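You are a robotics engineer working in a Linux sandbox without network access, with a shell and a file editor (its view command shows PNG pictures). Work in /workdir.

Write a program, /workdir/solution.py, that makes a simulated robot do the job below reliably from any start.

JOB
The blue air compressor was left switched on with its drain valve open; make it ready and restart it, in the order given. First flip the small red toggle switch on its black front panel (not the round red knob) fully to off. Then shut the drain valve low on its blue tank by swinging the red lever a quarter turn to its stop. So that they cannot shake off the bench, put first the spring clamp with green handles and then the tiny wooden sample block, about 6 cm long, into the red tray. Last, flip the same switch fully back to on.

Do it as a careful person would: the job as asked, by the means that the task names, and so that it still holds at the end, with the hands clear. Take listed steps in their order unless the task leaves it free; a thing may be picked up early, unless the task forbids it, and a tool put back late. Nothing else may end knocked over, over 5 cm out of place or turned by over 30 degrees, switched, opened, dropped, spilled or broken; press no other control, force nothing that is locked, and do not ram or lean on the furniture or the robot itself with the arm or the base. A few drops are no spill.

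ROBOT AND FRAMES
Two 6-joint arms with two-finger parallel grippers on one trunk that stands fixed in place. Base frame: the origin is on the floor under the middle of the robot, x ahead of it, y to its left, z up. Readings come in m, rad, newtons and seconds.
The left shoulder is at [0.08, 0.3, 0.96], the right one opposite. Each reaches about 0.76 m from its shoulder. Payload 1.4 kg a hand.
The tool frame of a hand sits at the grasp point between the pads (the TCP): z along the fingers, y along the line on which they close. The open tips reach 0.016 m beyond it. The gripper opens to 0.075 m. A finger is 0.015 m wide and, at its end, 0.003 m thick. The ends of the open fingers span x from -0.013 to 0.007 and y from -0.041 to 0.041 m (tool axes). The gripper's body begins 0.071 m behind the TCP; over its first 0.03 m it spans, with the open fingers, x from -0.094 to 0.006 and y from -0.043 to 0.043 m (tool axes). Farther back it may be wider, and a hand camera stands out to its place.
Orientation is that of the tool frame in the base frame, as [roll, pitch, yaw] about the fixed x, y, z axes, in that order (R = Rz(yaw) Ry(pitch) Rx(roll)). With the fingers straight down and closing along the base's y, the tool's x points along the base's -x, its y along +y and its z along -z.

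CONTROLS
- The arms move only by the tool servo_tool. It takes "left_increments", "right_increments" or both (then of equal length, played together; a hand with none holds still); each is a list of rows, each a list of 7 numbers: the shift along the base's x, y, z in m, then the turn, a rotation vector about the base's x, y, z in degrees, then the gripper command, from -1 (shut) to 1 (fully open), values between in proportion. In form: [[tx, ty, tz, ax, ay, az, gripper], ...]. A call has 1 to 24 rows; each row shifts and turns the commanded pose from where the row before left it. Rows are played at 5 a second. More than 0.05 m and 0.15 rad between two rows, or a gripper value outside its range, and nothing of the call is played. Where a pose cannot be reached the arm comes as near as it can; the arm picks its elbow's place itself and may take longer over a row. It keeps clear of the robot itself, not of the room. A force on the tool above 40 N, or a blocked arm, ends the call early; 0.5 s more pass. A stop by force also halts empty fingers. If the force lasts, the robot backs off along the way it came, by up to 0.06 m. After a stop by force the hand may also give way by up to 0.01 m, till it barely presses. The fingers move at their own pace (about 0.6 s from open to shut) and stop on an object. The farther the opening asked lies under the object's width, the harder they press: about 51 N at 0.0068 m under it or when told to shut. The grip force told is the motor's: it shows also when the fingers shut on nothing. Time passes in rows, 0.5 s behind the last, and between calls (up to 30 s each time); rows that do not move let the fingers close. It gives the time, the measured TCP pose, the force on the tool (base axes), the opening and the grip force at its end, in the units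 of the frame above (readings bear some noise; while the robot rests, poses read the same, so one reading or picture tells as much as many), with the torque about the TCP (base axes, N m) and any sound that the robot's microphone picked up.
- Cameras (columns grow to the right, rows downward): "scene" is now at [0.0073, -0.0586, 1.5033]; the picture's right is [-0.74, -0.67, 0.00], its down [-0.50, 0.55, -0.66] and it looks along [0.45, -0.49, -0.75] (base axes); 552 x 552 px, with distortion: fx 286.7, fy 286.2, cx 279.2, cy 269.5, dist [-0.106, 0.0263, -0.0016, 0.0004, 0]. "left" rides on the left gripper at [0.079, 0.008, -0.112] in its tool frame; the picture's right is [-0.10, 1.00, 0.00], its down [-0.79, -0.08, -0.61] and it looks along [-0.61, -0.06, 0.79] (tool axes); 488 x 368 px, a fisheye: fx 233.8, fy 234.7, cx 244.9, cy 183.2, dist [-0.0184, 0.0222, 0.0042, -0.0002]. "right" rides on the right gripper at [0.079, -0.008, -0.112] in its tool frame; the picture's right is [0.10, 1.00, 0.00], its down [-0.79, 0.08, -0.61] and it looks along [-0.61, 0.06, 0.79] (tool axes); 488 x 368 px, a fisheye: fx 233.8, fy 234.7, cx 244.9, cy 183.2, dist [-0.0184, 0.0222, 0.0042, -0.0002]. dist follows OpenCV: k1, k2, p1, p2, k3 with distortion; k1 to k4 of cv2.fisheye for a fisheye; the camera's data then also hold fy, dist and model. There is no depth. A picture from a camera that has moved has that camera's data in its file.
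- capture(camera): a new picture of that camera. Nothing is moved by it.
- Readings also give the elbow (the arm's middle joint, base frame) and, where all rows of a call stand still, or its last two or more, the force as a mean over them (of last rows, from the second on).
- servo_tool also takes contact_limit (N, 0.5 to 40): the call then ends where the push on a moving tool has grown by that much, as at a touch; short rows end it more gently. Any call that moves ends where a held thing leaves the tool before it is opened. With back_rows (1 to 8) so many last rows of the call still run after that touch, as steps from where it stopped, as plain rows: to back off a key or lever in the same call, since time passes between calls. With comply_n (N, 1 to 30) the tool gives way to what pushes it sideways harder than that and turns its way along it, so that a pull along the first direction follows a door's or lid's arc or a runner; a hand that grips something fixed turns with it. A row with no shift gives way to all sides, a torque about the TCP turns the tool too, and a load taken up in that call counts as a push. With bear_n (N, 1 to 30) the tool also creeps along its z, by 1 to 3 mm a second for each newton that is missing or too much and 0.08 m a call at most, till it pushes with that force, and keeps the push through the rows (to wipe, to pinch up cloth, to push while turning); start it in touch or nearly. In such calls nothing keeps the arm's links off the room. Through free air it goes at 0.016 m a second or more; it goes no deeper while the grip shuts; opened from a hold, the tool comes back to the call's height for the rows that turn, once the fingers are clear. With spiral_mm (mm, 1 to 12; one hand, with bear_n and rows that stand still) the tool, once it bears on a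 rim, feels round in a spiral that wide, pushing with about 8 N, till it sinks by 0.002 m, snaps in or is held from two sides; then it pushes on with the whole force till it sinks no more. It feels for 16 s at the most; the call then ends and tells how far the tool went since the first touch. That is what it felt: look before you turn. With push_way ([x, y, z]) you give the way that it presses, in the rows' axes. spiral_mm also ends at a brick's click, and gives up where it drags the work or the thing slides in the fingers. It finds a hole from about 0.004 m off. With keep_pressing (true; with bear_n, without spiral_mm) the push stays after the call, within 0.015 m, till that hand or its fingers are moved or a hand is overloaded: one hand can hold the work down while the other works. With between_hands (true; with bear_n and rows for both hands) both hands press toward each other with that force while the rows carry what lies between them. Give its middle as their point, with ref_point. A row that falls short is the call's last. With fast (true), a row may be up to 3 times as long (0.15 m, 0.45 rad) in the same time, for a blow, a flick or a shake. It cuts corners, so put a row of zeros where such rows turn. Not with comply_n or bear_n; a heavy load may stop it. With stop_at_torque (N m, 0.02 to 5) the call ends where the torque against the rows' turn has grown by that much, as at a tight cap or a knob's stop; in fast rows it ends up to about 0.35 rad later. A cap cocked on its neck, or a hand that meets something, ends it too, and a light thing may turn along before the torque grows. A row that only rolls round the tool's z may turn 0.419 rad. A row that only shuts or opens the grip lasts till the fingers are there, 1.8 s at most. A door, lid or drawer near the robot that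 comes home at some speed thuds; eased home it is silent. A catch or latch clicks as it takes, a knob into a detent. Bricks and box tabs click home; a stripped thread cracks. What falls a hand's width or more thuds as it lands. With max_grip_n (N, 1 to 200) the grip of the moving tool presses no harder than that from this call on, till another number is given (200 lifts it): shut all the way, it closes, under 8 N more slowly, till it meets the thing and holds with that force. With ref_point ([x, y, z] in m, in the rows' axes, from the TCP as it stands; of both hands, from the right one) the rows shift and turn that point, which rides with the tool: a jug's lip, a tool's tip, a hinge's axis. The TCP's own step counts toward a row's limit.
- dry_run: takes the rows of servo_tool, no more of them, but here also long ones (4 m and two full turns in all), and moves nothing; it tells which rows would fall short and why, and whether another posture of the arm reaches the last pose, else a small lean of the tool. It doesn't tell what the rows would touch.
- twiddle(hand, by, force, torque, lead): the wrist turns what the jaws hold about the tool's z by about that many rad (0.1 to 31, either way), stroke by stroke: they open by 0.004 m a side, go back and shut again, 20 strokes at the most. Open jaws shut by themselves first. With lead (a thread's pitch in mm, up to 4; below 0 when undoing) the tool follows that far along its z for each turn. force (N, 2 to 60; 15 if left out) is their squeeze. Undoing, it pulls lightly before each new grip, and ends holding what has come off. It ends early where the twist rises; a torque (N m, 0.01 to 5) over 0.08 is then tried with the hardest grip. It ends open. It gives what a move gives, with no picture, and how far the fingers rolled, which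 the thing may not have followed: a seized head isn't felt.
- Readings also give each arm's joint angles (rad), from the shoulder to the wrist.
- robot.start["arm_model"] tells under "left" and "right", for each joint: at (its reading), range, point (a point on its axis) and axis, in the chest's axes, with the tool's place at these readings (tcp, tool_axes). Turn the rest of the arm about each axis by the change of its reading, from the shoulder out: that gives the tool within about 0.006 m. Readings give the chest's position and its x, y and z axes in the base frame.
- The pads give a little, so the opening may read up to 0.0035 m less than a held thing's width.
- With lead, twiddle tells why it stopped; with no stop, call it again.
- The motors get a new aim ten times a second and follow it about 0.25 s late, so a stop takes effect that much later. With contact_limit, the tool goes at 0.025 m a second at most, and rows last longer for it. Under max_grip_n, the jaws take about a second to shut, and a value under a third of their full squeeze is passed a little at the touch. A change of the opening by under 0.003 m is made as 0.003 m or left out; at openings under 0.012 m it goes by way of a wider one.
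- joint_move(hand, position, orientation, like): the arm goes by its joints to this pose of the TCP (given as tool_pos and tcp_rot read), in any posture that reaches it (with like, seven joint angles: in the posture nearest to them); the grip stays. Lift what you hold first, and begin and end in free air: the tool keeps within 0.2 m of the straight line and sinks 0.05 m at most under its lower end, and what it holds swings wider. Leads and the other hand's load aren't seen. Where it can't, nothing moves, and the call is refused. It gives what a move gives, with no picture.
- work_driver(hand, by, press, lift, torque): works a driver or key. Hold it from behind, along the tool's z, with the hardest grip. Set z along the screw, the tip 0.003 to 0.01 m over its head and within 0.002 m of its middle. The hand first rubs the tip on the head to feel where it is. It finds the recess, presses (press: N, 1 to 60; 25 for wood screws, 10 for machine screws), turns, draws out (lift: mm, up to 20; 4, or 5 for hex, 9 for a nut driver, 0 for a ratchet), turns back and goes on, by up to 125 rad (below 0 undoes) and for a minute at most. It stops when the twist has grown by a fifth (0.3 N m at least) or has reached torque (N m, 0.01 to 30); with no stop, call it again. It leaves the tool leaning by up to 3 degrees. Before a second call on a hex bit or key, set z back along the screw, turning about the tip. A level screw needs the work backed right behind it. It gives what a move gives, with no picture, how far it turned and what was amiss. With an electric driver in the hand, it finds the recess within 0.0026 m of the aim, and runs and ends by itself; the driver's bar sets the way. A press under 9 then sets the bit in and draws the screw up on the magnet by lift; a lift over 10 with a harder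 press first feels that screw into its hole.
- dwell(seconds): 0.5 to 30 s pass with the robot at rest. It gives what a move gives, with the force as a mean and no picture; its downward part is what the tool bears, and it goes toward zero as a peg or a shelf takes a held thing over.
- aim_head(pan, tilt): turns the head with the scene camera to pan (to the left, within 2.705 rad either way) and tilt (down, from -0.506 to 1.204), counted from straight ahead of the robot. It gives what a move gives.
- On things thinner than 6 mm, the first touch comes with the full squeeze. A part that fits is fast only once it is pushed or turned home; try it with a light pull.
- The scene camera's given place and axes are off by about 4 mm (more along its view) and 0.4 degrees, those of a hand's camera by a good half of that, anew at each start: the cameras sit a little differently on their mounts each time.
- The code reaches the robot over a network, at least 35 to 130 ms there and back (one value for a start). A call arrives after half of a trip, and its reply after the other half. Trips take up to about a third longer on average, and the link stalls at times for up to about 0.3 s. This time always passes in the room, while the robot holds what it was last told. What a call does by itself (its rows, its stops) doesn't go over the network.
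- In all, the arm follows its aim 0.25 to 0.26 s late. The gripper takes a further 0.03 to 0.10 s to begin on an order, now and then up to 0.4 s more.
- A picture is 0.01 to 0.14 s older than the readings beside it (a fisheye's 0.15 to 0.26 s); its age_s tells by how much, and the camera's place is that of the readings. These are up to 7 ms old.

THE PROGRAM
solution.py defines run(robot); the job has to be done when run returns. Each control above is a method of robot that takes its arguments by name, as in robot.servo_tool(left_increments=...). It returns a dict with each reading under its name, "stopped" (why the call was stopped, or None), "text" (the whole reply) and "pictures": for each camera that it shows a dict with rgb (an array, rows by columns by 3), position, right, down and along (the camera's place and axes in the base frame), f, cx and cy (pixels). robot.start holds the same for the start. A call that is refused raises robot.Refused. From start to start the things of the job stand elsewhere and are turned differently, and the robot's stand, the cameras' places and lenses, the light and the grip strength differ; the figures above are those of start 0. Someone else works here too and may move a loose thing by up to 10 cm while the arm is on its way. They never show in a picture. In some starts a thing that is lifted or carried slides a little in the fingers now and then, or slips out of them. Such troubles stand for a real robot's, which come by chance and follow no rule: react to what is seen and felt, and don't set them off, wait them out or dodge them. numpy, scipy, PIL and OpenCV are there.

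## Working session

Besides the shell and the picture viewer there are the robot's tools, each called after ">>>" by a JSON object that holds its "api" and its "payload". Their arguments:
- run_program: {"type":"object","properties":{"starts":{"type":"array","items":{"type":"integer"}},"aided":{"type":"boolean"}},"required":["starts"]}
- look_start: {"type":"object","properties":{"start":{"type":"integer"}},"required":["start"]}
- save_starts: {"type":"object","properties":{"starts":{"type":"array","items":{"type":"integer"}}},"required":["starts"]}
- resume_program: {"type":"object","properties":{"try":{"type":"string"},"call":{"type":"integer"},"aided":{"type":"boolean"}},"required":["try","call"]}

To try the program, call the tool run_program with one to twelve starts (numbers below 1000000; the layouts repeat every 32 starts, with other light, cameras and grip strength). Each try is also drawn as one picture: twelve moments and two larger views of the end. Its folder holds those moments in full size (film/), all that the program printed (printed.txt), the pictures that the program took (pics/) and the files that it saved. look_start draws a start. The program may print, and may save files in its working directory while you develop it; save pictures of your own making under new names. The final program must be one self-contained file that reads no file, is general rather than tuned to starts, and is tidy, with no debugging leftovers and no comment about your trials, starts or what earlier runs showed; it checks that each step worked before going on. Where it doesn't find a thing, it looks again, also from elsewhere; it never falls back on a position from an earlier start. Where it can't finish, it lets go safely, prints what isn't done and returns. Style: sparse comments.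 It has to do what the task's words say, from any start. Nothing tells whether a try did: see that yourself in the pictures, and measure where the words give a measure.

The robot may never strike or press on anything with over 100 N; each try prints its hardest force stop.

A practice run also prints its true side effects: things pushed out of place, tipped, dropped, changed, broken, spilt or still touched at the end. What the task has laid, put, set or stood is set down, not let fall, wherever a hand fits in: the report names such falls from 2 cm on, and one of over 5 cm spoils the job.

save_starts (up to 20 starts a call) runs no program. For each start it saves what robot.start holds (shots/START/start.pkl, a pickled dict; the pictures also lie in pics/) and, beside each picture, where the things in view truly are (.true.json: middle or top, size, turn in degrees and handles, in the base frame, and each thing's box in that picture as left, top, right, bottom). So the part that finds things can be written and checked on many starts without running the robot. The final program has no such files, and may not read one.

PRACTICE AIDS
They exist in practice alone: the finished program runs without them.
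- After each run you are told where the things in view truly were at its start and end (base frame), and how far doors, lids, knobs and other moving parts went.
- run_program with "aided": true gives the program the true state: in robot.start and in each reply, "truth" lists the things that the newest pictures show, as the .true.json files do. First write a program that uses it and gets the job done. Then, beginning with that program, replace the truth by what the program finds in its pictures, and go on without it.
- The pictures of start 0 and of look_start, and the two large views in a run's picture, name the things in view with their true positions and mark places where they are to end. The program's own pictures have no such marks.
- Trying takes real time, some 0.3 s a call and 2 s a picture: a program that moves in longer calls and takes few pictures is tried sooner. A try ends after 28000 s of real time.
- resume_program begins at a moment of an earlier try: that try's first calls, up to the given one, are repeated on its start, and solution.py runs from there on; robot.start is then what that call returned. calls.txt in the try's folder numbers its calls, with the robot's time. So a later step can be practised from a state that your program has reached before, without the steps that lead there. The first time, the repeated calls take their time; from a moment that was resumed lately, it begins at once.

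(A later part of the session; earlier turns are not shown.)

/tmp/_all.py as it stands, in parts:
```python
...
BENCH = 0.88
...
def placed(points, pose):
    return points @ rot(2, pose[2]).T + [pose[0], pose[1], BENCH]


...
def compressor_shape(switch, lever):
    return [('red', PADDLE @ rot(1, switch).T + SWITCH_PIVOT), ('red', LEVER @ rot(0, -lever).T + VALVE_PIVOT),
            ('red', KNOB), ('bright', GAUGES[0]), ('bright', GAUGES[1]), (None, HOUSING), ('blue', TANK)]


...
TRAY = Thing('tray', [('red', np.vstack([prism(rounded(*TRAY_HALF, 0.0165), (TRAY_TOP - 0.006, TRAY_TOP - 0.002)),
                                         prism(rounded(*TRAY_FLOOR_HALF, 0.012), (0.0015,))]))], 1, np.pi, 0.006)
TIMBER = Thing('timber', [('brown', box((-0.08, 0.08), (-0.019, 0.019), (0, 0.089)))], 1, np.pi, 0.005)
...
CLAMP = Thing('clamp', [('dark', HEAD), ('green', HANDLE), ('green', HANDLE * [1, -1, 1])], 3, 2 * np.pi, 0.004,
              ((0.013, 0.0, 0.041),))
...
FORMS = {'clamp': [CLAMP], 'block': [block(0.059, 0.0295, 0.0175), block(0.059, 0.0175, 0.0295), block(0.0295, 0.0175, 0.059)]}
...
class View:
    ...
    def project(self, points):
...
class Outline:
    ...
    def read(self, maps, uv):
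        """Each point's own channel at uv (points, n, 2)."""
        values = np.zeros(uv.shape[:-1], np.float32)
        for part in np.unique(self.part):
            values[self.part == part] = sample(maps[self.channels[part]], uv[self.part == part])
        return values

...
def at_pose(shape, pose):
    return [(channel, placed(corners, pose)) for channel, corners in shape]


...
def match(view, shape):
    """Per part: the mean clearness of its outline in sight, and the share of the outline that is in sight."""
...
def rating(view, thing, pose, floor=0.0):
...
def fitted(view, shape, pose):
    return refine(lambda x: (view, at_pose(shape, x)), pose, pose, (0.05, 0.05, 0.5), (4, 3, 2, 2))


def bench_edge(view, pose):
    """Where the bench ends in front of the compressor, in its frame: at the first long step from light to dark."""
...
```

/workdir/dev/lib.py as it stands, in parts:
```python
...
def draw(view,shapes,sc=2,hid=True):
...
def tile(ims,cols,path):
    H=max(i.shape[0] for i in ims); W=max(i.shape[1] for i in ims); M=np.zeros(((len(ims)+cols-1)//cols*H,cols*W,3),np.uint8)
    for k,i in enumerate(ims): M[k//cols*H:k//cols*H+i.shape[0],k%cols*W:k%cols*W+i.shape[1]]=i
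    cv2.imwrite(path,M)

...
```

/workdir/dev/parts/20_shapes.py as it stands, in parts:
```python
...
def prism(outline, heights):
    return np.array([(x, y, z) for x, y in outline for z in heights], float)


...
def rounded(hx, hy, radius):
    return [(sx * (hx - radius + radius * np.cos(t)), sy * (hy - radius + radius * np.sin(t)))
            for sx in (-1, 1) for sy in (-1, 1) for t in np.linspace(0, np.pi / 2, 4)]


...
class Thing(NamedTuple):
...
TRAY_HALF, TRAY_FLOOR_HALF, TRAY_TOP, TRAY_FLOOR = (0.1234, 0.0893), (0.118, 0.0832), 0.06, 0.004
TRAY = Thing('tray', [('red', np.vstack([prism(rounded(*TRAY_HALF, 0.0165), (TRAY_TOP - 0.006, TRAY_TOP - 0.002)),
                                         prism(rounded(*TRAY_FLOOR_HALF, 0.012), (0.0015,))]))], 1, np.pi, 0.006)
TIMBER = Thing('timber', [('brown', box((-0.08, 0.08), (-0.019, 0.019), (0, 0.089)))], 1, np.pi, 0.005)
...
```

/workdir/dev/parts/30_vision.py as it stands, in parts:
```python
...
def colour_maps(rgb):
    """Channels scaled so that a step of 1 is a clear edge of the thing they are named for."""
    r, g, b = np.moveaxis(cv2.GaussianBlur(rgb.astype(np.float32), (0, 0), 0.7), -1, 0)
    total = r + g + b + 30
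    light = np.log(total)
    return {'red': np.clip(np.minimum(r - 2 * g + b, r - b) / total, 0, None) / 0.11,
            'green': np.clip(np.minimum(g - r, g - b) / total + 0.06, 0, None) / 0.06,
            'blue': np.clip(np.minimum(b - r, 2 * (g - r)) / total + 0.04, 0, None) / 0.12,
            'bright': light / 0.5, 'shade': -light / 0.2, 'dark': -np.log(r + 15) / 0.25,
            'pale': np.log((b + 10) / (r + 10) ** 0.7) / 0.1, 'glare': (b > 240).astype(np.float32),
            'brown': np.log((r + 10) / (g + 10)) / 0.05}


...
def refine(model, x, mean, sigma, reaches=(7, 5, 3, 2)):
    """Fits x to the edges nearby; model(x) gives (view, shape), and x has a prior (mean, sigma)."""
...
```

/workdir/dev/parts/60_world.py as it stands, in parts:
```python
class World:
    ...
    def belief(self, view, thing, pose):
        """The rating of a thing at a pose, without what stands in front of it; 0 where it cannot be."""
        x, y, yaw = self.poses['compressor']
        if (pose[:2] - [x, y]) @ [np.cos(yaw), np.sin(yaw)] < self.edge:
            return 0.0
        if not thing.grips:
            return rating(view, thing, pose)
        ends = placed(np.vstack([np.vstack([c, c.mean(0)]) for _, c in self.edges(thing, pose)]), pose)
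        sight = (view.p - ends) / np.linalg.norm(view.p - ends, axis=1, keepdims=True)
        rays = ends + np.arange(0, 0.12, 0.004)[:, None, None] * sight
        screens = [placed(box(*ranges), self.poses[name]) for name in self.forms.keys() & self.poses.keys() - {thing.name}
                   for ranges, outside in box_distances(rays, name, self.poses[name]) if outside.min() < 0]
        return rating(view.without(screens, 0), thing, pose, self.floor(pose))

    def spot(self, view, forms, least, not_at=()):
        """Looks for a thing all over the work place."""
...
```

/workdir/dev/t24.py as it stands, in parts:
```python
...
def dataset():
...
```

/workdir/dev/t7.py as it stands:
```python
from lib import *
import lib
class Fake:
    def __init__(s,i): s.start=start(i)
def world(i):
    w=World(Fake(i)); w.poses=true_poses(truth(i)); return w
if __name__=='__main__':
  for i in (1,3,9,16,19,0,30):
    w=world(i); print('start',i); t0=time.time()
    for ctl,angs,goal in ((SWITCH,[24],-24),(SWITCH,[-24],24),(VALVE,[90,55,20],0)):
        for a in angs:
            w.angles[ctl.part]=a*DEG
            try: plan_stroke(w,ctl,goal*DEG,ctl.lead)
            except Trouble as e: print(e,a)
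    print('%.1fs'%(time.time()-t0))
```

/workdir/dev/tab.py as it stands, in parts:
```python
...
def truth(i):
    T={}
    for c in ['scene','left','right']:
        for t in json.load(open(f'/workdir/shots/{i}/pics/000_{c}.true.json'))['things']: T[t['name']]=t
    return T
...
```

```bash
cd /workdir/dev && cat t24.py t10.py; ls ../runs; ls ../runs/013_start7/pics | head -30; ls ../runs/013_start7/pics | grep scene
```

```text
from lib import *
import lib
lib.VERB=0
def dataset():
    for i in range(72):
        class R: start=start(i)
        w=World(R); v=w.eye
        for a in w.arms: v=a.hidden_in(v)
        yield str(i),w,v,true_poses(truth(i))
    for d in sorted(glob.glob('/workdir/runs/01[2-9]_*')+glob.glob('/workdir/runs/0[2-9]*')):
        log=pickle.load(open(d+'/log.pkl','rb')); caps=[n for n,(name,kw,r) in enumerate(log) if name=='capture' and kw['camera']=='scene']
        pics=sorted(glob.glob(d+'/pics/*_scene.png'))[1:]
        for n,f in list(zip(caps,pics))[1:2]:
            class R: start=start(int(d.split('start')[1])%32)
            w=World(R); v=View(loadpic(f[:-4]))
            for a in w.arms: a.note(log[n-1][2]); v=a.hidden_in(v)
            T=true_poses(truth(int(d.split('start')[1])%32)); T.update(true_poses(log[n][2].get('truth') or []))
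            yield d[14:],w,v,T
if __name__=='__main__':
  name=sys.argv[1]; th={'timber':TIMBER,'tray':TRAY}.get(name) or FORMS[name][0]
  for P in eval(sys.argv[2]):
    for k,x in P.items(): lib.P[k]=x
    out=[]; ids=[]
    for tag,w,v,T in dataset():
        if not {name,'compressor','tray'}<=set(T): continue
        w.poses={k:T[k] for k in T if k!=name and k!='block'}; w.forms={k:x for k,x in dict(tray=TRAY,timber=TIMBER,clamp=CLAMP).items() if k in T}
        for k,x in w.forms.items():
            if k in w.poses and k!='timber': w.poses[k]=fitted(v,x.shape,T[k])
        w.centre=placed(np.array([-0.26,-0.03,0]),w.poses['compressor'])[:2]
        if match(v,at_pose(th.shape,T[name]))[1][:1 if name=='block' else 3].min()<0.8: continue
        part=v.without(w.others(name),1); tr,fa=0,0
        for pose in candidates(part,th,w.centre,0.36,0.12):
            pose=fitted(part,th.shape,pose); s=rating(part,th,pose); s-=max(np.hypot(*(pose[:2]-w.centre))-0.2,0)
            if np.hypot(*(pose-T[name])[:2])<0.025 and abs(wrap(pose[2]-T[name][2],th.period))<0.3: tr=max(tr,s)
            elif np.hypot(*(pose-T[name])[:2])>0.03: fa=max(fa,s)
        out.append((tr,fa)); ids.append(tag)
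    o=np.array(out); print(name,P,'n',len(o),'true mean %.2f'%o[:,0].mean(),'low',[(ids[k],round(float(o[k,0]),2)) for k in np.argsort(o[:,0])[:5]],'false high',np.round(np.sort(o[:,1])[::-1][:6],2),'wrong',[i for i,x in zip(ids,o) if x[0]<=x[1]],flush=True)
from lib import *
from t7 import world
import lib
def setup(i):
    w=world(i); w.centre=placed(np.array([-0.26,-0.03,0]),w.poses['compressor'])[:2]
    for a in w.arms: a.read=w.rest(a)
    w.poses.setdefault('timber',np.r_[placed(np.array([-0.213,0.23,0]),w.poses['compressor'])[:2],w.poses['compressor'][2]-0.175])
    w.poses.setdefault('block',np.r_[placed(np.array([-0.33,-0.2,0]),w.poses['compressor'])[:2],0.3])
    w.forms={'clamp':CLAMP,'block':FORMS['block'][0],'tray':TRAY,'timber':TIMBER}
    return w
if __name__=='__main__':
  import lib; lib.VERB=0; ims=[]
  for i in eval(sys.argv[1]):
    w=setup(i); t0=time.time(); out=''
    im=np.full((250,250,3),255,np.uint8); c=w.centre
    def px(P): return (np.stack([125-(P[:,1]-c[1]+0.05)*400,125-(P[:,0]-c[0])*400],-1)).astype(np.int32)
    def dr(sh,pose,col):
        for _,C in at_pose(sh,pose): cv2.polylines(im,[cv2.convexHull(px(C))],True,col)
    for n in w.forms: dr(w.forms[n].shape,w.poses[n],(0,0,255) if n=='tray' else (150,150,150))
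    for n in ('clamp','block'):
      for k in range(3):
        try: way,hold,relay=plan_carry(w,n,k<1)
        except Trouble as e: out+=str(e); break
        out+=' | %s %s pick %.1f lean %.0f'%(n,way.arm.side[0],way.pick(w)[0],way.lean/DEG)
        if relay is None:
            ps,cs=way.landings(w,*tray_places(w,way.thing)); w.poses[n]=p=ps[cs.argmin()]
            g=footprints(w,way.thing,[p[:2]],15*DEG); j=np.abs(wrap(g[0][:,2]-p[2])).argmin()
            q=way.arm.solve(*way.hold().at(p))[0]; gp=np.min(way.arm.gaps(way.arm.raised(q[None],np.array([0,.025,.06,.1])),way.hold().opening,w.poses,[n]),-1)
            out+=' gap %.0f f %.0f r %.0f'%(g[1][j]*1000,gp[0]*1000,gp[1]*1000)
        else: w.poses[n]=relay; out+=' RELAY'
        dr(way.thing.shape,w.poses[n],(0,150,0) if relay is None else (255,0,0))
        if relay is None: break
    print(i,out,'%.1fs'%(time.time()-t0)); cv2.putText(im,str(i),(3,14),0,0.5,(0,0,0)); ims.append(im)
  tile(ims,8,'/tmp/m.png')
003_start4
004_start4
005_start4
006_start1
006_start4
006_start6
007_start4
007_start9
008_start0
008_start4
008_start7
008_start9
011_start9
012_start9
013_start0
013_start16
013_start4
013_start7
000_left.json
000_left.png
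000_right.json
000_right.png
000_scene.json
000_scene.png
008_scene.json
008_scene.png
011_scene.json
011_scene.png
015_left.json
015_left.png
019_left.json
019_left.png
038_left.json
038_left.png
042_left.json
042_left.png
045_left.json
045_left.png
065_left.json
065_left.png
069_left.json
069_left.png
072_left.json
072_left.png
088_left.json
088_left.png
094_scene.json
094_scene.png
000_scene.json
000_scene.png
008_scene.json
008_scene.png
011_scene.json
011_scene.png
094_scene.json
094_scene.png
098_scene.json
098_scene.png
102_scene.json
102_scene.png
138_scene.json
138_scene.png
141_scene.json
141_scene.png
144_scene.json
144_scene.png
200_scene.json
200_scene.png
203_scene.json
203_scene.png
206_scene.json
206_scene.png
265_scene.json
265_scene.png
268_scene.json
268_scene.png
271_scene.json
271_scene.png
326_scene.json
326_scene.png
329_scene.json
329_scene.png
332_scene.json
332_scene.png
368_scene.json
368_scene.png
371_scene.json
371_scene.png
374_scene.json
374_scene.png
377_scene.json
377_scene.png
380_scene.json
380_scene.png
415_scene.json
415_scene.png
418_scene.json
418_scene.png
421_scene.json
421_scene.png
424_scene.json
424_scene.png
427_scene.json
427_scene.png
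```

```bash
cd /workdir/dev && python - <<'E'
import re
p='parts/60_world.py'; s=open(p).read()
s=s.replace("""for name in self.forms.keys() & self.poses.keys() - {thing.name}
""","""for name in self.forms.keys() & self.poses.keys() - {thing.name, 'block'}
""")
open(p,'w').write(s)
E
cat > t29.py <<'E'
from t24 import *
k,n=int(sys.argv[1]),int(sys.argv[2])
for j,(tag,w,v,T) in enumerate(dataset()):
    if j%n!=k or 'compressor' not in T: continue
    if len(sys.argv)>3 and tag not in sys.argv[3].split(','): continue
    t0=time.time(); msg=[]; lib.trace=lambda *x,**k: msg.append(x)
    w.poses={'compressor':fitted(v,compressor_shape(*w.angles),T['compressor'])}
    w.centre=placed(np.array([-0.26,-0.03,0]),w.poses['compressor'])[:2]; w.edge=bench_edge(v,w.poses['compressor'])
    line='%s edge %.2f'%(tag,w.edge); bad=False
    for forms,least in (([TRAY],.5),([TIMBER],.6),([CLAMP],.55),(FORMS['block'][:1],.55)):
        th=forms[0]; name=th.name
        if name!='tray' and 'tray' not in w.poses: break
        ok=w.spot(v,forms,least); sight=match(v,at_pose(th.shape,T[name]))[1][:th.known_by].mean() if name in T else -1
        if ok:
            good=name in T and np.hypot(*(w.poses[name]-T[name])[:2])<0.025
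            line+=' | %s %s %.2f s%.1f'%(name[:2],'ok' if good else 'FALSE',msg[-1][2][0],sight); bad|=not good
        else: line+=' | %s %s s%.1f'%(name[:2],'MISS' if sight>.7 else 'hid',sight); bad|=sight>.7
    print('*' if bad else ' ',line,'%.0fs'%(time.time()-t0),flush=True)
E
(timeout 570 python t29.py 0 2 > /tmp/o0 2>&1 &) ; timeout 570 python t29.py 1 2 > /tmp/o1 2>&1; sleep 5; cat /tmp/o0 /tmp/o1 | wc -l; grep -h '^\*' /tmp/o0 /tmp/o1; grep -h -v '^\*' /tmp/o0 | head -12
```

```text
77
* 22 edge -0.43 | tr ok 1.00 s1.0 | ti FALSE 0.66 s0.3 | cl ok 0.89 s1.0 | bl FALSE 0.59 s1.0 9s
* 26 edge -0.43 | tr ok 1.00 s1.0 | ti FALSE 0.66 s0.0 | cl hid s0.0 | bl ok 0.90 s1.0 10s
* 52 edge -0.43 | tr ok 0.91 s1.0 | ti FALSE 0.66 s0.5 | cl ok 0.92 s1.0 | bl ok 1.00 s1.0 9s
* 54 edge -0.42 | tr ok 0.60 s1.0 | ti FALSE 0.67 s0.3 | cl ok 0.83 s1.0 | bl ok 0.82 s1.0 9s
* 66 edge -0.42 | tr ok 0.53 s1.0 | ti FALSE 0.63 s0.3 | cl ok 0.90 s1.0 | bl ok 0.96 s1.0 10s
* 013_start7 edge -0.41 | tr ok 0.57 s1.0 | ti hid s0.4 | cl ok 0.67 s1.0 | bl FALSE 0.61 s1.0 9s
* 29 edge -0.43 | tr ok 0.98 s1.0 | ti FALSE 0.55 s0.0 | cl ok 0.85 s0.9 | bl ok 0.96 s1.0 10s
* 69 edge -0.41 | tr ok 0.70 s1.0 | ti FALSE 0.63 s0.5 | cl ok 0.85 s0.9 | bl ok 1.00 s1.0 9s
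  0 edge -0.43 | tr hid s0.0 2s
  2 edge -0.43 | tr ok 0.85 s1.0 | ti hid s0.4 | cl ok 0.90 s1.0 | bl ok 1.00 s1.0 9s
  4 edge -0.43 | tr ok 0.97 s1.0 | ti hid s0.1 | cl ok 0.93 s1.0 | bl ok 0.97 s1.0 9s
  6 edge -0.42 | tr ok 0.88 s1.0 | ti hid s0.1 | cl ok 0.90 s1.0 | bl ok 1.00 s1.0 9s
  8 edge -0.41 | tr ok 0.99 s1.0 | ti ok 0.99 s0.6 | cl ok 0.85 s1.0 | bl ok 1.00 s1.0 9s
  10 edge -0.42 | tr hid s0.0 1s
  12 edge -0.43 | tr hid s0.5 1s
  14 edge -0.42 | tr ok 1.00 s1.0 | ti ok 0.99 s0.6 | cl ok 0.86 s1.0 | bl ok 0.93 s1.0 10s
  16 edge -0.42 | tr ok 1.00 s1.0 | ti ok 0.98 s1.0 | cl ok 0.90 s1.0 | bl ok 0.98 s1.0 11s
  18 edge -0.41 | tr ok 0.99 s1.0 | ti hid s0.0 | cl ok 0.88 s1.0 | bl ok 0.95 s1.0 10s
  20 edge -0.42 | tr ok 0.52 s1.0 | ti hid s0.5 | cl ok 0.91 s1.0 | bl ok 1.00 s1.0 10s
  24 edge -0.41 | tr ok 0.66 s0.9 | ti ok 0.72 s0.8 | cl ok 0.88 s1.0 | bl ok 0.91 s1.0 10s
```

```bash
cd /workdir/dev && cat /tmp/o0 /tmp/o1 | grep -o 'tr ok [0-9.]*' | sort | head -14 | tr '\n' ' '; echo; cat /tmp/o0 /tmp/o1 | grep -o 'ti ok [0-9.]*' | sort | head -14 | tr '\n' ' '; echo;  cat /tmp/o0 /tmp/o1 | grep -o 'cl ok [0-9.]*' | sort | head -8 | tr '\n' ' '; echo;  cat /tmp/o0 /tmp/o1 | grep -o 'bl ok [0-9.]*' | sort | head -8 | tr '\n' ' '; cat > t30.py <<'E'
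from t24 import *
ims=[]
for tag,w,v,T in dataset():
    if tag not in ('20','66','54','013_start7','24','22'): continue
    pose=fitted(v,TRAY.shape,T['tray']); sh=at_pose(TRAY.shape,pose); c=v.project(np.r_[pose[:2],BENCH]).astype(int)
    im=draw(v,[sh],3); ims.append(im[max(c[1]-90,0)*3:(c[1]+90)*3,max(c[0]-100,0)*3:(c[0]+100)*3]); print(tag,match(v,sh),rating(v,TRAY,pose))
tile(ims,3,'/tmp/a.png')
E
python t30.py
```

```text
tr ok 0.52 tr ok 0.53 tr ok 0.57 tr ok 0.60 tr ok 0.66 tr ok 0.70 tr ok 0.72 tr ok 0.75 tr ok 0.76 tr ok 0.80 tr ok 0.82 tr ok 0.85 tr ok 0.85 tr ok 0.87 
ti ok 0.66 ti ok 0.70 ti ok 0.72 ti ok 0.75 ti ok 0.76 ti ok 0.77 ti ok 0.77 ti ok 0.81 ti ok 0.85 ti ok 0.90 ti ok 0.95 ti ok 0.96 ti ok 0.96 ti ok 0.97 
cl ok 0.67 cl ok 0.80 cl ok 0.83 cl ok 0.83 cl ok 0.84 cl ok 0.85 cl ok 0.85 cl ok 0.85 
bl ok 0.76 bl ok 0.80 bl ok 0.82 bl ok 0.83 bl ok 0.83 bl ok 0.83 bl ok 0.84 bl ok 0.87 20 (array([0.962]), array([1.])) 0.9496098260084788
22 (array([0.998]), array([1.])) 0.9974811226129532
24 (array([0.874]), array([0.851])) 0.6528441657622656
54 (array([0.827]), array([1.])) 0.5623094085603952
66 (array([0.841]), array([1.])) 0.5298392403880522
013_start7 (array([0.825]), array([1.])) 0.5342105401472913
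```

View /tmp/a.png

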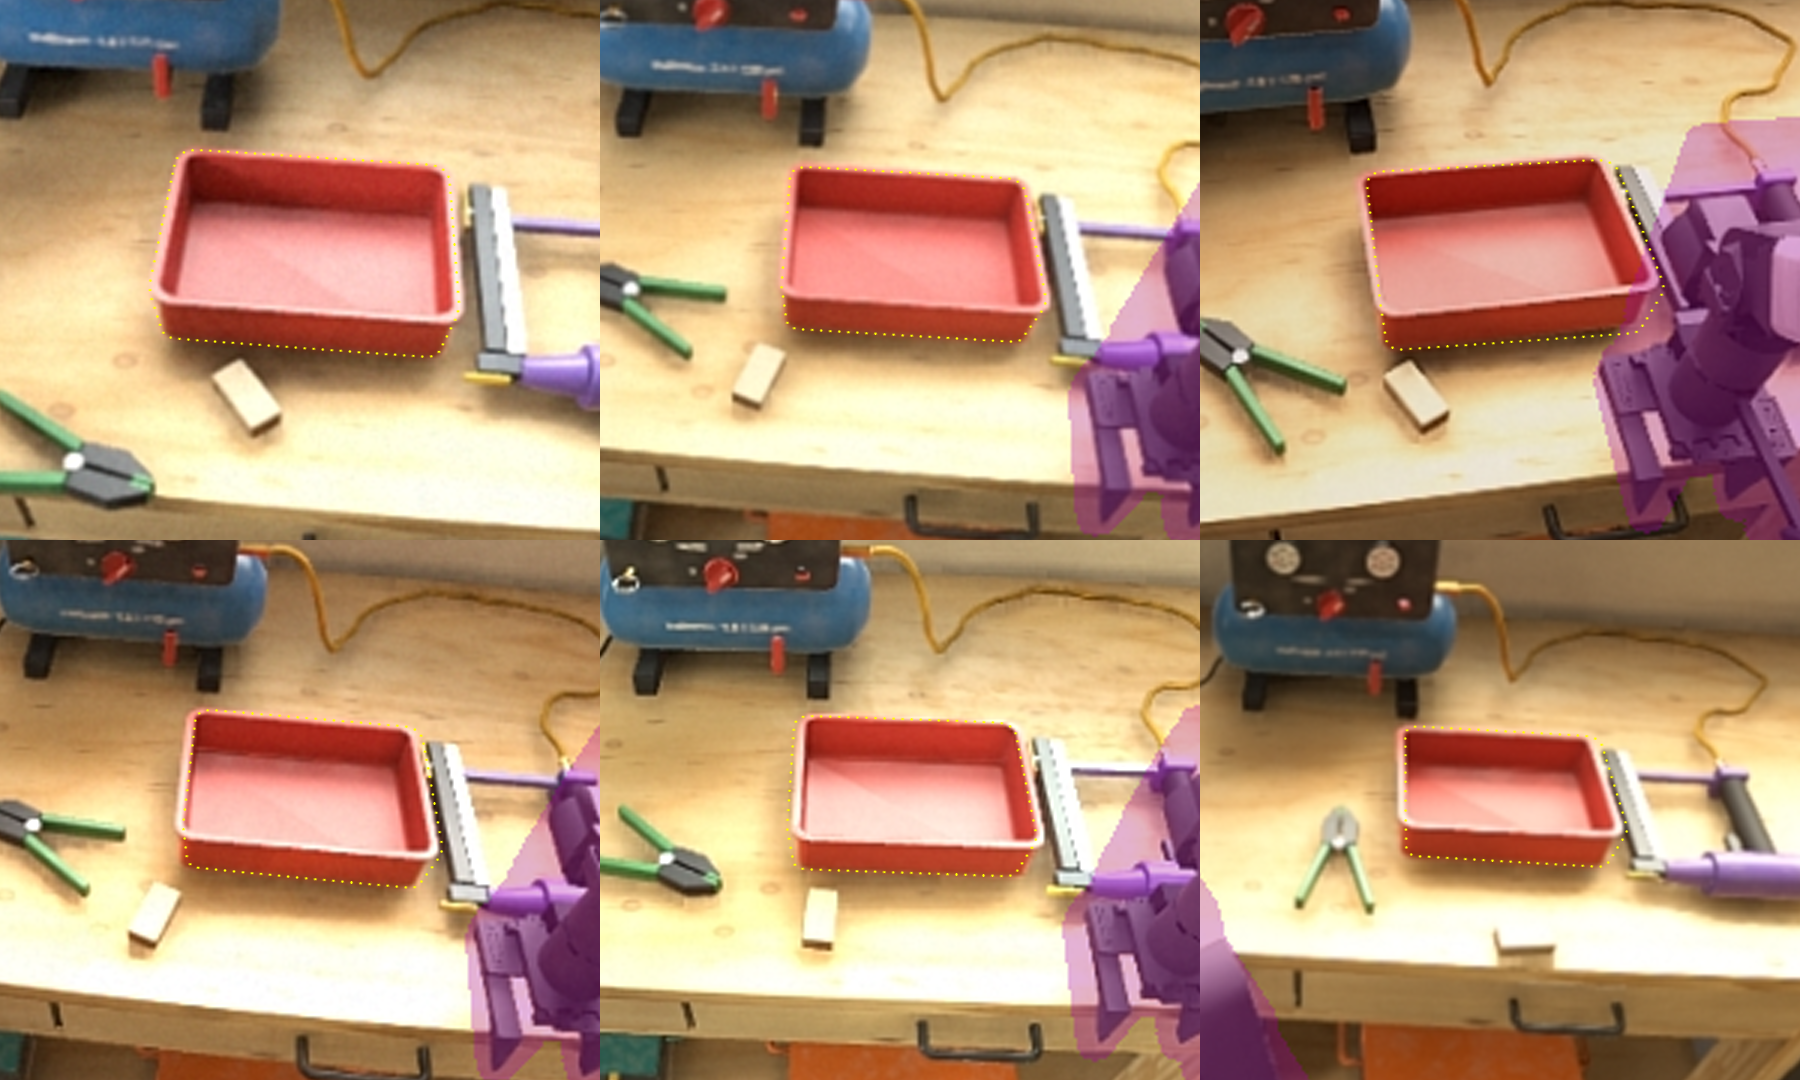

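```bash
cd /workdir/dev && python - <<'E'
p='parts/30_vision.py'; s=open(p).read()
s=s.replace("""    light = np.log(total)
    return {'red': np.clip(np.minimum(r - 2 * g + b, r - b) / total, 0, None) / 0.11,
""","""    light, red = np.log(total), np.minimum(r - 2 * g + b, r - b)
    return {'red': np.clip(red / total, 0, None) / 0.11,
            'rosy': np.clip(red / (total + np.percentile(total, 85)), -0.005, 0.06) / 0.04,
""")
open(p,'w').write(s)
p='parts/20_shapes.py'; s=open(p).read()
s=s.replace("TRAY = Thing('tray', [('red', np.vstack([prism(rounded(*TRAY_HALF, 0.0165), (TRAY_TOP - 0.006, TRAY_TOP - 0.002)),\n                                         prism(","TRAY = Thing('tray', [('rosy', np.vstack([prism(rounded(*TRAY_HALF, 0.0165), (TRAY_TOP - 0.006, TRAY_TOP - 0.002)),\n                                          prism(")
open(p,'w').write(s)
E
cat > t31.py <<'E'
from t24 import *
print([t for t in truth(4).values() if 'tray' in t['name']] if isinstance(truth(4),dict) else [t for t in truth(4) if 'tray' in t['name']])
def shape(x): return [('rosy',np.vstack([prism(rounded(x[0],x[1],x[6]),(x[4]-0.004,x[4])),prism(rounded(x[2],x[3],0.012),(x[5],))]))]
d0=np.array([*TRAY_HALF,*TRAY_FLOOR_HALF,0.058,0.0015,0.0165]); D=[];S=[];E=[]
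ims=[]
for tag,w,v,T in dataset():
    if 'tray' not in T or match(v,at_pose(TRAY.shape,T['tray']))[1][0]<0.8: continue
    pose=fitted(v,TRAY.shape,T['tray']); S.append(rating(v,TRAY,pose)); E.append(pose-T['tray'])
    g=np.r_[pose,d0]; x=refine(lambda x:(v,at_pose(shape(x[3:]),x[:3])),g,g,[.02,.02,.1,.01,.01,.01,.01,.001,.001,.005],(4,3,2,2)); D.append(x[3:])
    if tag in ('20','66','54','013_start7','24','22'):
        sh=at_pose(TRAY.shape,pose); c=v.project(np.r_[pose[:2],BENCH]).astype(int)
        import copy; v2=copy.copy(v); v2.rgb=np.repeat((v.maps['rosy']*150+20).clip(0,255).astype(np.uint8)[...,None],3,2)
        im=draw(v2,[sh],3); ims.append(im[max(c[1]-70,0)*3:(c[1]+70)*3,max(c[0]-80,0)*3:(c[0]+80)*3])
print(np.sort(S)[:10]); print(np.mean(D,0)*1000,np.std(D,0)*1000); print(np.mean(E,0)*1000,np.std(E,0)*1000)
tile(ims,3,'/tmp/a.png')
E
python t31.py
```

```text
[{'name': 'reject tray', 'centre': [0.558, -0.045, 0.91], 'size': [0.24, 0.17, 0.06], 'yaw': 90.0, 'tilt': 0, 'foot_top_z': [0.88, 0.94], 'box': [295, 264, 473, 363]}]
[0.522 0.55  0.63  0.633 0.659 0.679 0.684 0.706 0.714 0.719]
[125.11   91.487 118.468  85.956  58.042   1.479  16.66 ] [2.089 1.49  1.159 1.257 0.024 0.011 0.252]
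[ 0.613  1.399 -0.136] [4.213 4.481 7.914]
```

View /tmp/a.png

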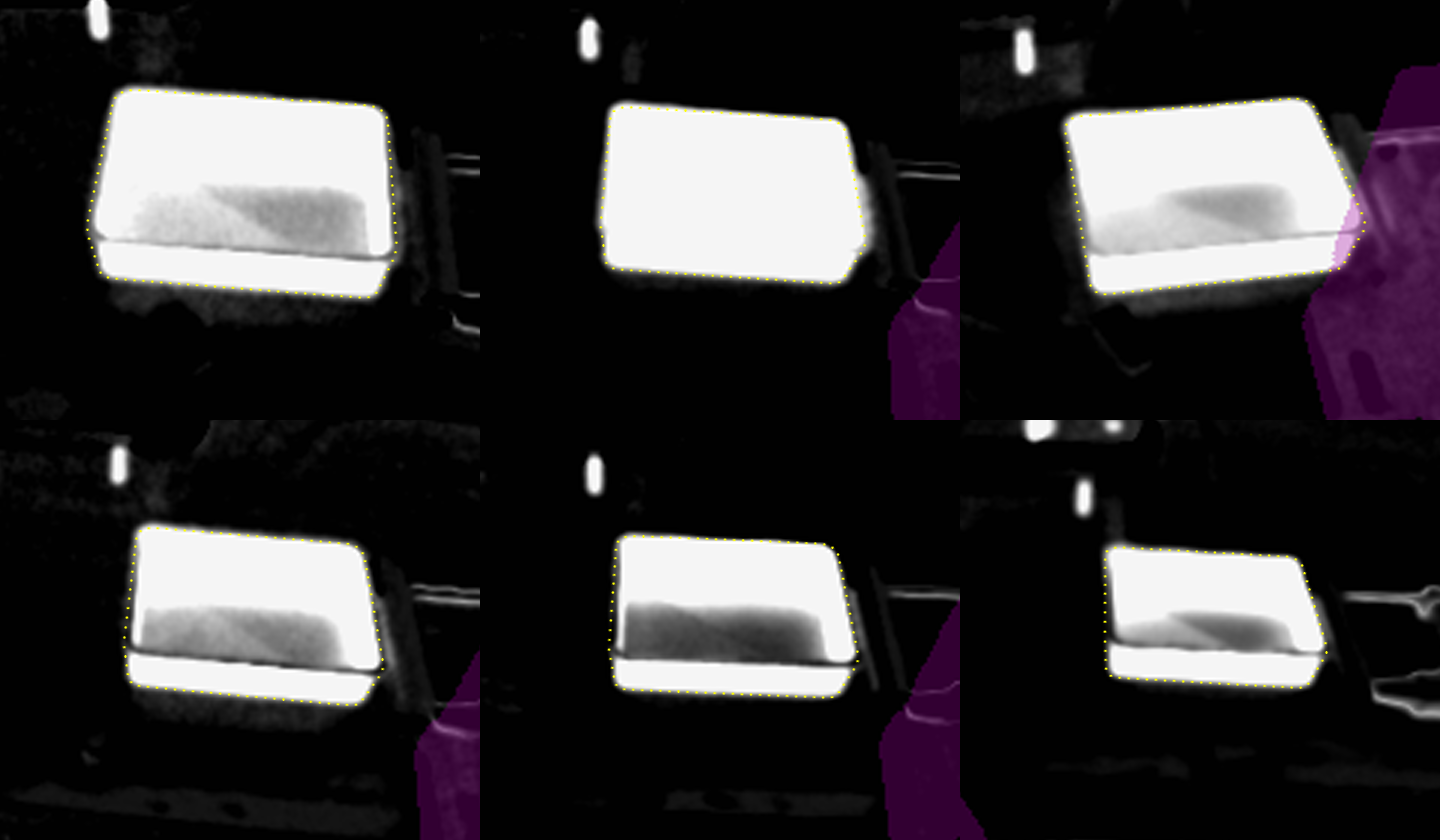

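```bash
cd /workdir/dev && cat > t31.py <<'E'
from t24 import *
import copy
def shape(x): return [('rosy',np.vstack([prism(rounded(x[0],x[1],x[6]),(x[4]-0.004,x[4])),prism(rounded(x[2],x[3],0.012),(x[5],))]))]
d0=np.array([*TRAY_HALF,*TRAY_FLOOR_HALF,0.058,0.0015,0.0165])
data=[(tag,v,T) for tag,w,v,T in dataset() if 'tray' in T and match(v,at_pose(TRAY.shape,T['tray']))[1][0]>=0.8]
V={'old':'np.clip(np.minimum(r-2*g+b,r-b)/total,0,None)/0.11',
'hue10':'np.clip((r-g)/(ch+10),0,None)/0.25','hue20':'np.clip((r-g)/(ch+20),0,None)/0.25','hue40':'np.clip((r-g)/(ch+40),0,None)/0.22',
'h2_20':'np.clip((r-2*g+b)/(ch+20),-0.3,None)/0.45','h2_50':'np.clip((r-2*g+b)/(ch+50),-0.3,None)/0.35'}
for key in sys.argv[1].split(','):
  D=[];S=[];E=[];ims=[]
  for tag,v,T in data:
    c=cv2.GaussianBlur(v.rgb.astype(np.float32),(0,0),0.7); r,g,b=np.moveaxis(c,-1,0); total=r+g+b+30; ch=c.max(2)-c.min(2)
    v.maps['rosy']=eval(V[key]).astype(np.float32)
    pose=fitted(v,TRAY.shape,T['tray']+[0.003,0.003,0]); S.append(rating(v,TRAY,pose)); E.append(pose-T['tray'])
    g=np.r_[pose,d0]; x=refine(lambda x:(v,at_pose(shape(x[3:]),x[:3])),g,g,[.02,.02,.1,.01,.01,.01,.01,.001,.001,.005],(4,3,2,2)); D.append(x[3:])
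    if tag in ('20','66','54','013_start7','24','22'):
        sh=at_pose(TRAY.shape,pose); c=v.project(np.r_[pose[:2],BENCH]).astype(int)
        v2=copy.copy(v); v2.rgb=np.repeat((v.maps['rosy']*60+20).clip(0,255).astype(np.uint8)[...,None],3,2)
        im=draw(v2,[sh],3); ims.append(im[max(c[1]-70,0)*3:(c[1]+70)*3,max(c[0]-80,0)*3:(c[0]+80)*3])
  print(key,np.sort(S)[:8], (np.mean(D,0)*1000)[:4],(np.std(D,0)*1000)[:4],np.std(E,0)*1000)
  tile(ims,3,'/tmp/a_%s.png'%key)
E
python t31.py old,hue10,hue20 & python t31.py hue40,h2_20,h2_50; wait
```

```text
hue40 [0.803 0.823 0.835 0.876 0.893 0.894 0.901 0.929] [125.061  91.358 118.813  85.609] [2.134 1.233 1.152 1.23 ] [4.249 4.43  7.054]
h2_20 [0.717 0.751 0.758 0.785 0.786 0.793 0.803 0.805] [125.424  91.494 118.759  86.053] [1.675 1.166 1.239 1.153] [4.219 4.363 6.757]
h2_50 [0.817 0.826 0.831 0.857 0.858 0.865 0.866 0.877] [125.18   91.269 118.721  85.708] [1.793 1.126 1.2   1.159] [4.211 4.517 6.76 ]
old [0.529 0.562 0.62  0.653 0.68  0.691 0.72  0.723] [118.914  86.833 117.312  80.859] [2.186 1.409 1.743 1.077] [ 4.238  4.197 10.65 ]
hue10 [0.715 0.732 0.761 0.784 0.788 0.81  0.816 0.822] [125.541  91.713 118.822  86.221] [1.769 1.17  1.28  1.17 ] [4.224 4.311 7.279]
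hue20 [0.78  0.788 0.802 0.823 0.856 0.871 0.873 0.878] [125.41   91.54  118.816  86.011] [1.959 1.212 1.281 1.226] [4.232 4.409 7.302]
```

View /tmp/a_hue40.png

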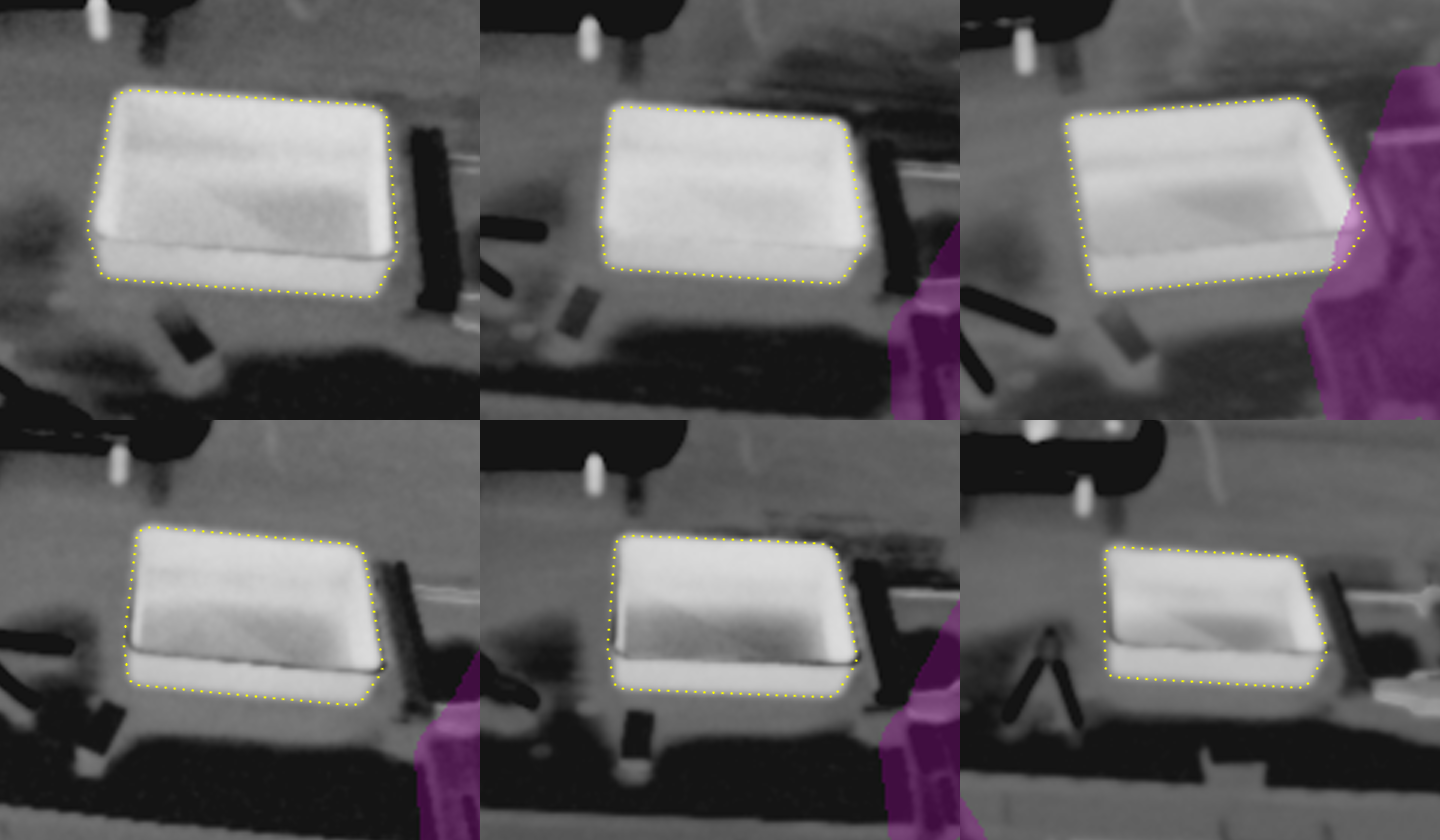

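```bash
cd /workdir/dev && cat ba2.py; ls t2*.py; grep -l "TRAY_HALF\|rounded" t*.py
```

```text
from t13 import *
from scipy.sparse import lil_matrix
lib.VERB=0
names='thx thy top lip fx fy fz r1 r2 bl bw bh'.split()
g0=np.array([.1237,.0886,.06,.005,.1173,.0831,0.0,.016,.012,.06,.03,.019])
def shapes(g,T,load):
    out=[('red',placed(np.vstack([prism(rounded(g[0],g[1],g[7]),(g[2]-g[3],g[2])),prism(rounded(g[4],g[5],g[8]),(g[6],))]),T['tray']))]
    def free(p): return np.abs((p[:2]-T['tray'][:2])@rot(2,T['tray'][2])[:2,:2]/[.13,.095]).max()>1
    groups=[out]
    if 'block' in T and free(T['block']): groups.append([('pale',placed(box((-g[9]/2,g[9]/2),(-g[10]/2,g[10]/2),(g[11],)),T['block']))])
    if 'clamp' in T and free(T['clamp']) and not load: groups.append(at_pose(CLAMP.shape,T['clamp']))
    groups.append(at_pose(compressor_shape(-SWITCH_THROW,0),T['compressor']))
    return groups
data=[]
for f in sorted(glob.glob('/workdir/runs/01[2-9]*/look_*.pkl')):
    if 'start7' in f and int(f[-7:-4])>160: continue
    w,a,s=replay(f); v=a.look()(a.error); T=s['true']
    if s['load'] and s['name']=='tray' and a.width>0.05: T.pop('block',0)
    data.append([f[14:],v,T,bool(s['load']),np.zeros(6),a])
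def cam(v,x): return v.moved(v.p+x[:3],Rotation.from_rotvec(x[3:]).as_matrix()@v.R)
g=g0.copy()
for it,reach in enumerate((14,10,7,5,4,3,3,2)):
    A=np.zeros((len(g)+6*len(data),)*2); b=np.zeros(len(A)); stats=[]
    for k,(f,v,T,load,x,a) in enumerate(data):
        idx=np.r_[np.arange(len(g)),len(g)+6*k+np.arange(6)]; vv=cam(v,x); st=[]
        for j,sh in enumerate(shapes(g,T,load)):
            o=Outline(vv,sh,3); uv,n=o.drawn(sh,vv.project)
            along=np.arange(-reach,reach+.1,.25); pr=uv[:,None]+along[:,None]*n[:,None]
            drop=o.read(vv.maps,pr-n[:,None])-o.read(vv.maps,pr+n[:,None]); best=(drop*np.exp(-.5*(along/reach)**2)).argmax(1); off=along[best]; peak=drop.max(1)
            wt=np.clip(peak/.5-.3,0,1)*(sample(vv.hidden.astype(np.float32),pr,1.0).max(1)<.01)/(1+(off/(reach/2))**2)**2*0.2
            J=np.zeros((len(uv),len(idx)))
            for i in range(len(idx)):
                d=np.zeros(len(idx)); d[i]=1e-4
                J[:,i]=((cam(v,x+d[len(g):]).project(o.points(shapes(g+d[:len(g)],T,load)[j]))-uv)*n).sum(1)/1e-4
            A[np.ix_(idx,idx)]+=J.T@(wt[:,None]*J); b[idx]+=J.T@(wt*off); st.append((sh[0][0][:2],int(wt.sum()*5),round(float(np.sqrt((wt*off**2).sum()/(wt.sum()+1e-9))),1)))
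        stats.append(st)
    sig=np.r_[np.full(len(g),0.002 if it>2 else 1e-5),np.tile([.012]*3+[.04]*3,len(data))]; cur=np.r_[g-g0,np.concatenate([d[4] for d in data])]
    step=np.linalg.solve(A+np.diag(sig**-2),b-cur/sig**2); g+=step[:len(g)]
    for k,d in enumerate(data): d[4]=d[4]+step[len(g)+6*k:][:6]
print({n:round(float(x*1000),1) for n,x in zip(names,g)})
out={}
for (f,v,T,load,x,a),st in zip(data,stats):
    vv=cam(v,x); R=vv.R@a.camera.R.T; p=vv.p-R@a.camera.p; q=a.chain.ik(p,R)[0]; out[f]=q
    print(f[4:],'L' if load else ' ','err',np.round((q-a.read)*1000).astype(int),'dp',np.round((p-a.chain.fk(a.read)[0])*1000).astype(int),' '.join('%s%d/%.1f'%s for s in st if s[1]))
pickle.dump(out,open('/tmp/trueq.pkl','wb'))
t2.py
t20.py
t21.py
t22.py
t23.py
t24.py
t25.py
t26.py
t27.py
t28.py
t29.py
t31.py
t4.py
```

```bash
cd /workdir/dev && python - <<'E'
p='parts/30_vision.py'; s=open(p).read()
s=s.replace("""    light, red = np.log(total), np.minimum(r - 2 * g + b, r - b)
    return {'red': np.clip(red / total, 0, None) / 0.11,
            'rosy': np.clip(red / (total + np.percentile(total, 85)), -0.005, 0.06) / 0.04,
""","""    light = np.log(total)
    return {'red': np.clip(np.minimum(r - 2 * g + b, r - b) / total, 0, None) / 0.11,
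            'rosy': np.clip((r - g) / (np.ptp([r, g, b], axis=0) + 40), 0, None) / 0.22,
""")
open(p,'w').write(s)
E
sed -i "s/out=\[('red',placed/out=[('rosy',placed/" ba2.py; cp /tmp/trueq.pkl /tmp/trueq_old.pkl; python ba2.py | cut -c1-150 | head -50
```

```text
{'thx': 124.4, 'thy': 89.3, 'top': 60.7, 'lip': 3.8, 'fx': 118.8, 'fy': 84.0, 'fz': 1.7, 'r1': 15.9, 'r2': 12.4, 'bl': 58.5, 'bw': 29.3, 'bh': 17.4}
start9/look_108.pkl   err [ 28  -8  16 -29  47  -7] dp [-1  7  1] ro17/0.4 da85/0.5 re93/0.4
start9/look_112.pkl   err [ 23  -7  13 -25  37  -9] dp [-1  7  1] ro12/0.4 da89/0.5 re96/0.3
start9/look_123.pkl L err [ 18 -38  69 -39  20 -17] dp [-3  5 -1] ro75/0.3 pa21/0.3 re57/0.5
start9/look_135.pkl   err [ 41 -40  72 -59  46   6] dp [-3 12 -1] ro55/0.2 pa23/0.4 re36/0.5
start9/look_142.pkl   err [ 17  -4  -3 -14  43  -9] dp [4 0 4] ro86/0.3 pa56/0.2 re84/0.5
start9/look_145.pkl   err [ 20  -4  -2 -16  40  -8] dp [4 2 3] ro67/0.3 pa57/0.3 re74/0.4
start0/look_165.pkl   err [ -34   70 -105  115  -50  -55] dp [ 1 -5  0] pa8/0.3 da142/0.3
start0/look_169.pkl   err [ -28   80 -129  137  -52  -57] dp [ 1 -2  3] da192/0.3
start0/look_181.pkl L err [  23   78 -126  130   -3  -17] dp [ 1 15 -6] ro49/0.2 pa40/0.2 re40/0.4
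start0/look_196.pkl   err [  24   87 -141  137   -4  -15] dp [ 2 16 -7] ro48/0.3 pa44/0.3 re33/0.4
start0/look_203.pkl   err [ 26  25 -11  48   3 -13] dp [-3 10 -7] ro71/0.3 pa57/0.2 re16/0.5
start0/look_207.pkl   err [ 27  15  -7  42  -3 -18] dp [-2 12 -4] ro42/0.2 pa68/0.2
start0/look_219.pkl L err [40 18 -4 49 10  2] dp [ 2 16 -7] ro77/0.3 re35/0.4
start0/look_227.pkl   err [ 32  23 -17  61   5  -6] dp [ 2 16 -7] ro88/0.2 re47/0.4
start16/look_105.pkl   err [  2 -24  28 -27 -28  11] dp [-4  5  3] ro28/0.3 da105/0.4 re31/0.6
start16/look_108.pkl   err [ 10 -26  52 -52 -10  14] dp [-1  8  0] ro18/0.4 da131/0.5 re15/0.6
start16/look_119.pkl L err [  2 -26  29 -33 -27  19] dp [0 6 1] ro57/0.3 re82/0.5
start16/look_144.pkl   err [  4 -22  27 -27 -24  15] dp [-3  6  3] ro28/0.3 da108/0.4 re26/0.5
start16/look_149.pkl   err [  9 -23  43 -40  -6  16] dp [-2  6  1] ro13/0.4 da139/0.4 re19/0.5
start16/look_163.pkl L err [ 13 -33  31 -29 -13  25] dp [-2  7  2] ro61/0.2 pa22/0.2 re41/0.4
start16/look_186.pkl   err [  7 -23  26 -26 -17  18] dp [-4  5  3] ro29/0.3 da94/0.4 re33/0.6
start16/look_189.pkl   err [ 11  -7  18 -32   2  18] dp [0 8 0] ro13/0.4 da130/0.5 re25/0.5
start16/look_201.pkl L err [ 13 -31  28 -28 -12  25] dp [-2  7  2] ro37/0.4 pa17/0.1 re44/0.5
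start16/look_212.pkl   err [ 10 -33  24 -21 -15  21] dp [-2  7  3] ro59/0.4 pa18/0.2 re58/0.4
start16/look_222.pkl   err [ 19 -20   5  -9  -5  29] dp [-3  6  4] ro75/0.3 pa56/0.2 re44/0.5
start16/look_225.pkl   err [ 20 -19   9 -11 -12  35] dp [-3  8  3] ro38/0.2 pa62/0.3 re40/0.4
start16/look_233.pkl L err [-12 -19  22 -33 -28   6] dp [3 0 3] ro77/0.3 re7/0.6
start16/look_242.pkl   err [-16 -26  35 -46 -30  -4] dp [ 3 -1  2] ro76/0.3 re10/0.6
start4/look_085.pkl   err [ 27 -22  46 -41  44 -26] dp [-7  2  0] ro35/0.3 da75/0.4 re75/0.5
start4/look_088.pkl   err [ 24 -24  57 -44  42 -24] dp [-6  3 -1] ro20/0.4 da94/0.4 re56/0.4
start4/look_095.pkl L err [ 14 -12  23 -21  22 -33] dp [ 0  4 -1] ro39/0.3 pa27/0.3 re84/0.6
start4/look_107.pkl   err [  8 -15  31 -24  16 -37] dp [ 1  2 -1] ro38/0.4 pa25/0.3 re73/0.6
start4/look_115.pkl   err [ 37 -15  34 -35  49  -1] dp [-4  7  0] ro92/0.3 pa52/0.3 re65/0.5
start4/look_118.pkl   err [ 30 -17  33 -35  41  -8] dp [-3  6  1] ro76/0.3 pa46/0.5 re49/0.4
start4/look_126.pkl   err [ 22  20 -25  52  38 -11] dp [-4 -5  0] re14/0.4
start4/look_133.pkl   err [-32  31  -7  20   1 -57] dp [ 2 -8 -6] ro79/0.2 pa10/0.5 re12/0.4
start4/look_146.pkl   err [ -8  29  -9  20  15 -36] dp [ 0 -6 -4] ro80/0.2 pa11/0.5 re21/0.4
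start7/look_088.pkl   err [  3  37 -48  44  15   7] dp [ 0 -1 -5] ro76/0.3 pa8/0.5 re85/0.4
start7/look_091.pkl   err [16 10 -3 17 33 28] dp [-3 -1 -1] ro39/0.2 da35/0.3 re27/0.5
start7/look_094.pkl   err [ 15  22 -27  33  30  21] dp [-2  1 -1] ro70/0.2 pa23/0.4 da89/0.4 re67/0.4
start7/look_097.pkl   err [-12  26 -14  26   6   2] dp [ 1 -5 -6] ro96/0.3 pa16/0.2 da94/0.4 re70/0.4
start7/look_102.pkl   err [  2  33 -24  19  20  14] dp [ 2 -1 -7] ro53/0.3 da132/0.4 re16/0.5
start7/look_125.pkl   err [  5  50 -75  62  21  11] dp [ 1  0 -4] ro75/0.3 pa11/0.5 da22/0.5 re88/0.4
start7/look_128.pkl   err [18  3 12  7 33 30] dp [-3 -1 -4] ro61/0.2 da10/0.4 re21/0.5
start7/look_131.pkl   err [ 13  21 -23  30  29  22] dp [-2  0 -1] ro68/0.2 pa18/0.4 da75/0.4 re73/0.4
start7/look_134.pkl   err [ 12  26 -20  30  37  23] dp [ 0 -3 -1] ro52/0.2 pa15/0.3 da59/0.4 re21/0.6
start7/look_137.pkl   err [  9  34 -43  42  30  13] dp [ 0 -1 -2] ro77/0.3 pa23/0.3 da88/0.4 re26/0.6
start7/look_140.pkl   err [ -5  16 -10  26  10   2] dp [-1 -4 -5] ro82/0.3 da100/0.4 re32/0.6
start7/look_143.pkl   err [  1  33 -39  35  30  17] dp [ 3 -3 -5] ro37/0.4 da115/0.5 re7/0.6
```

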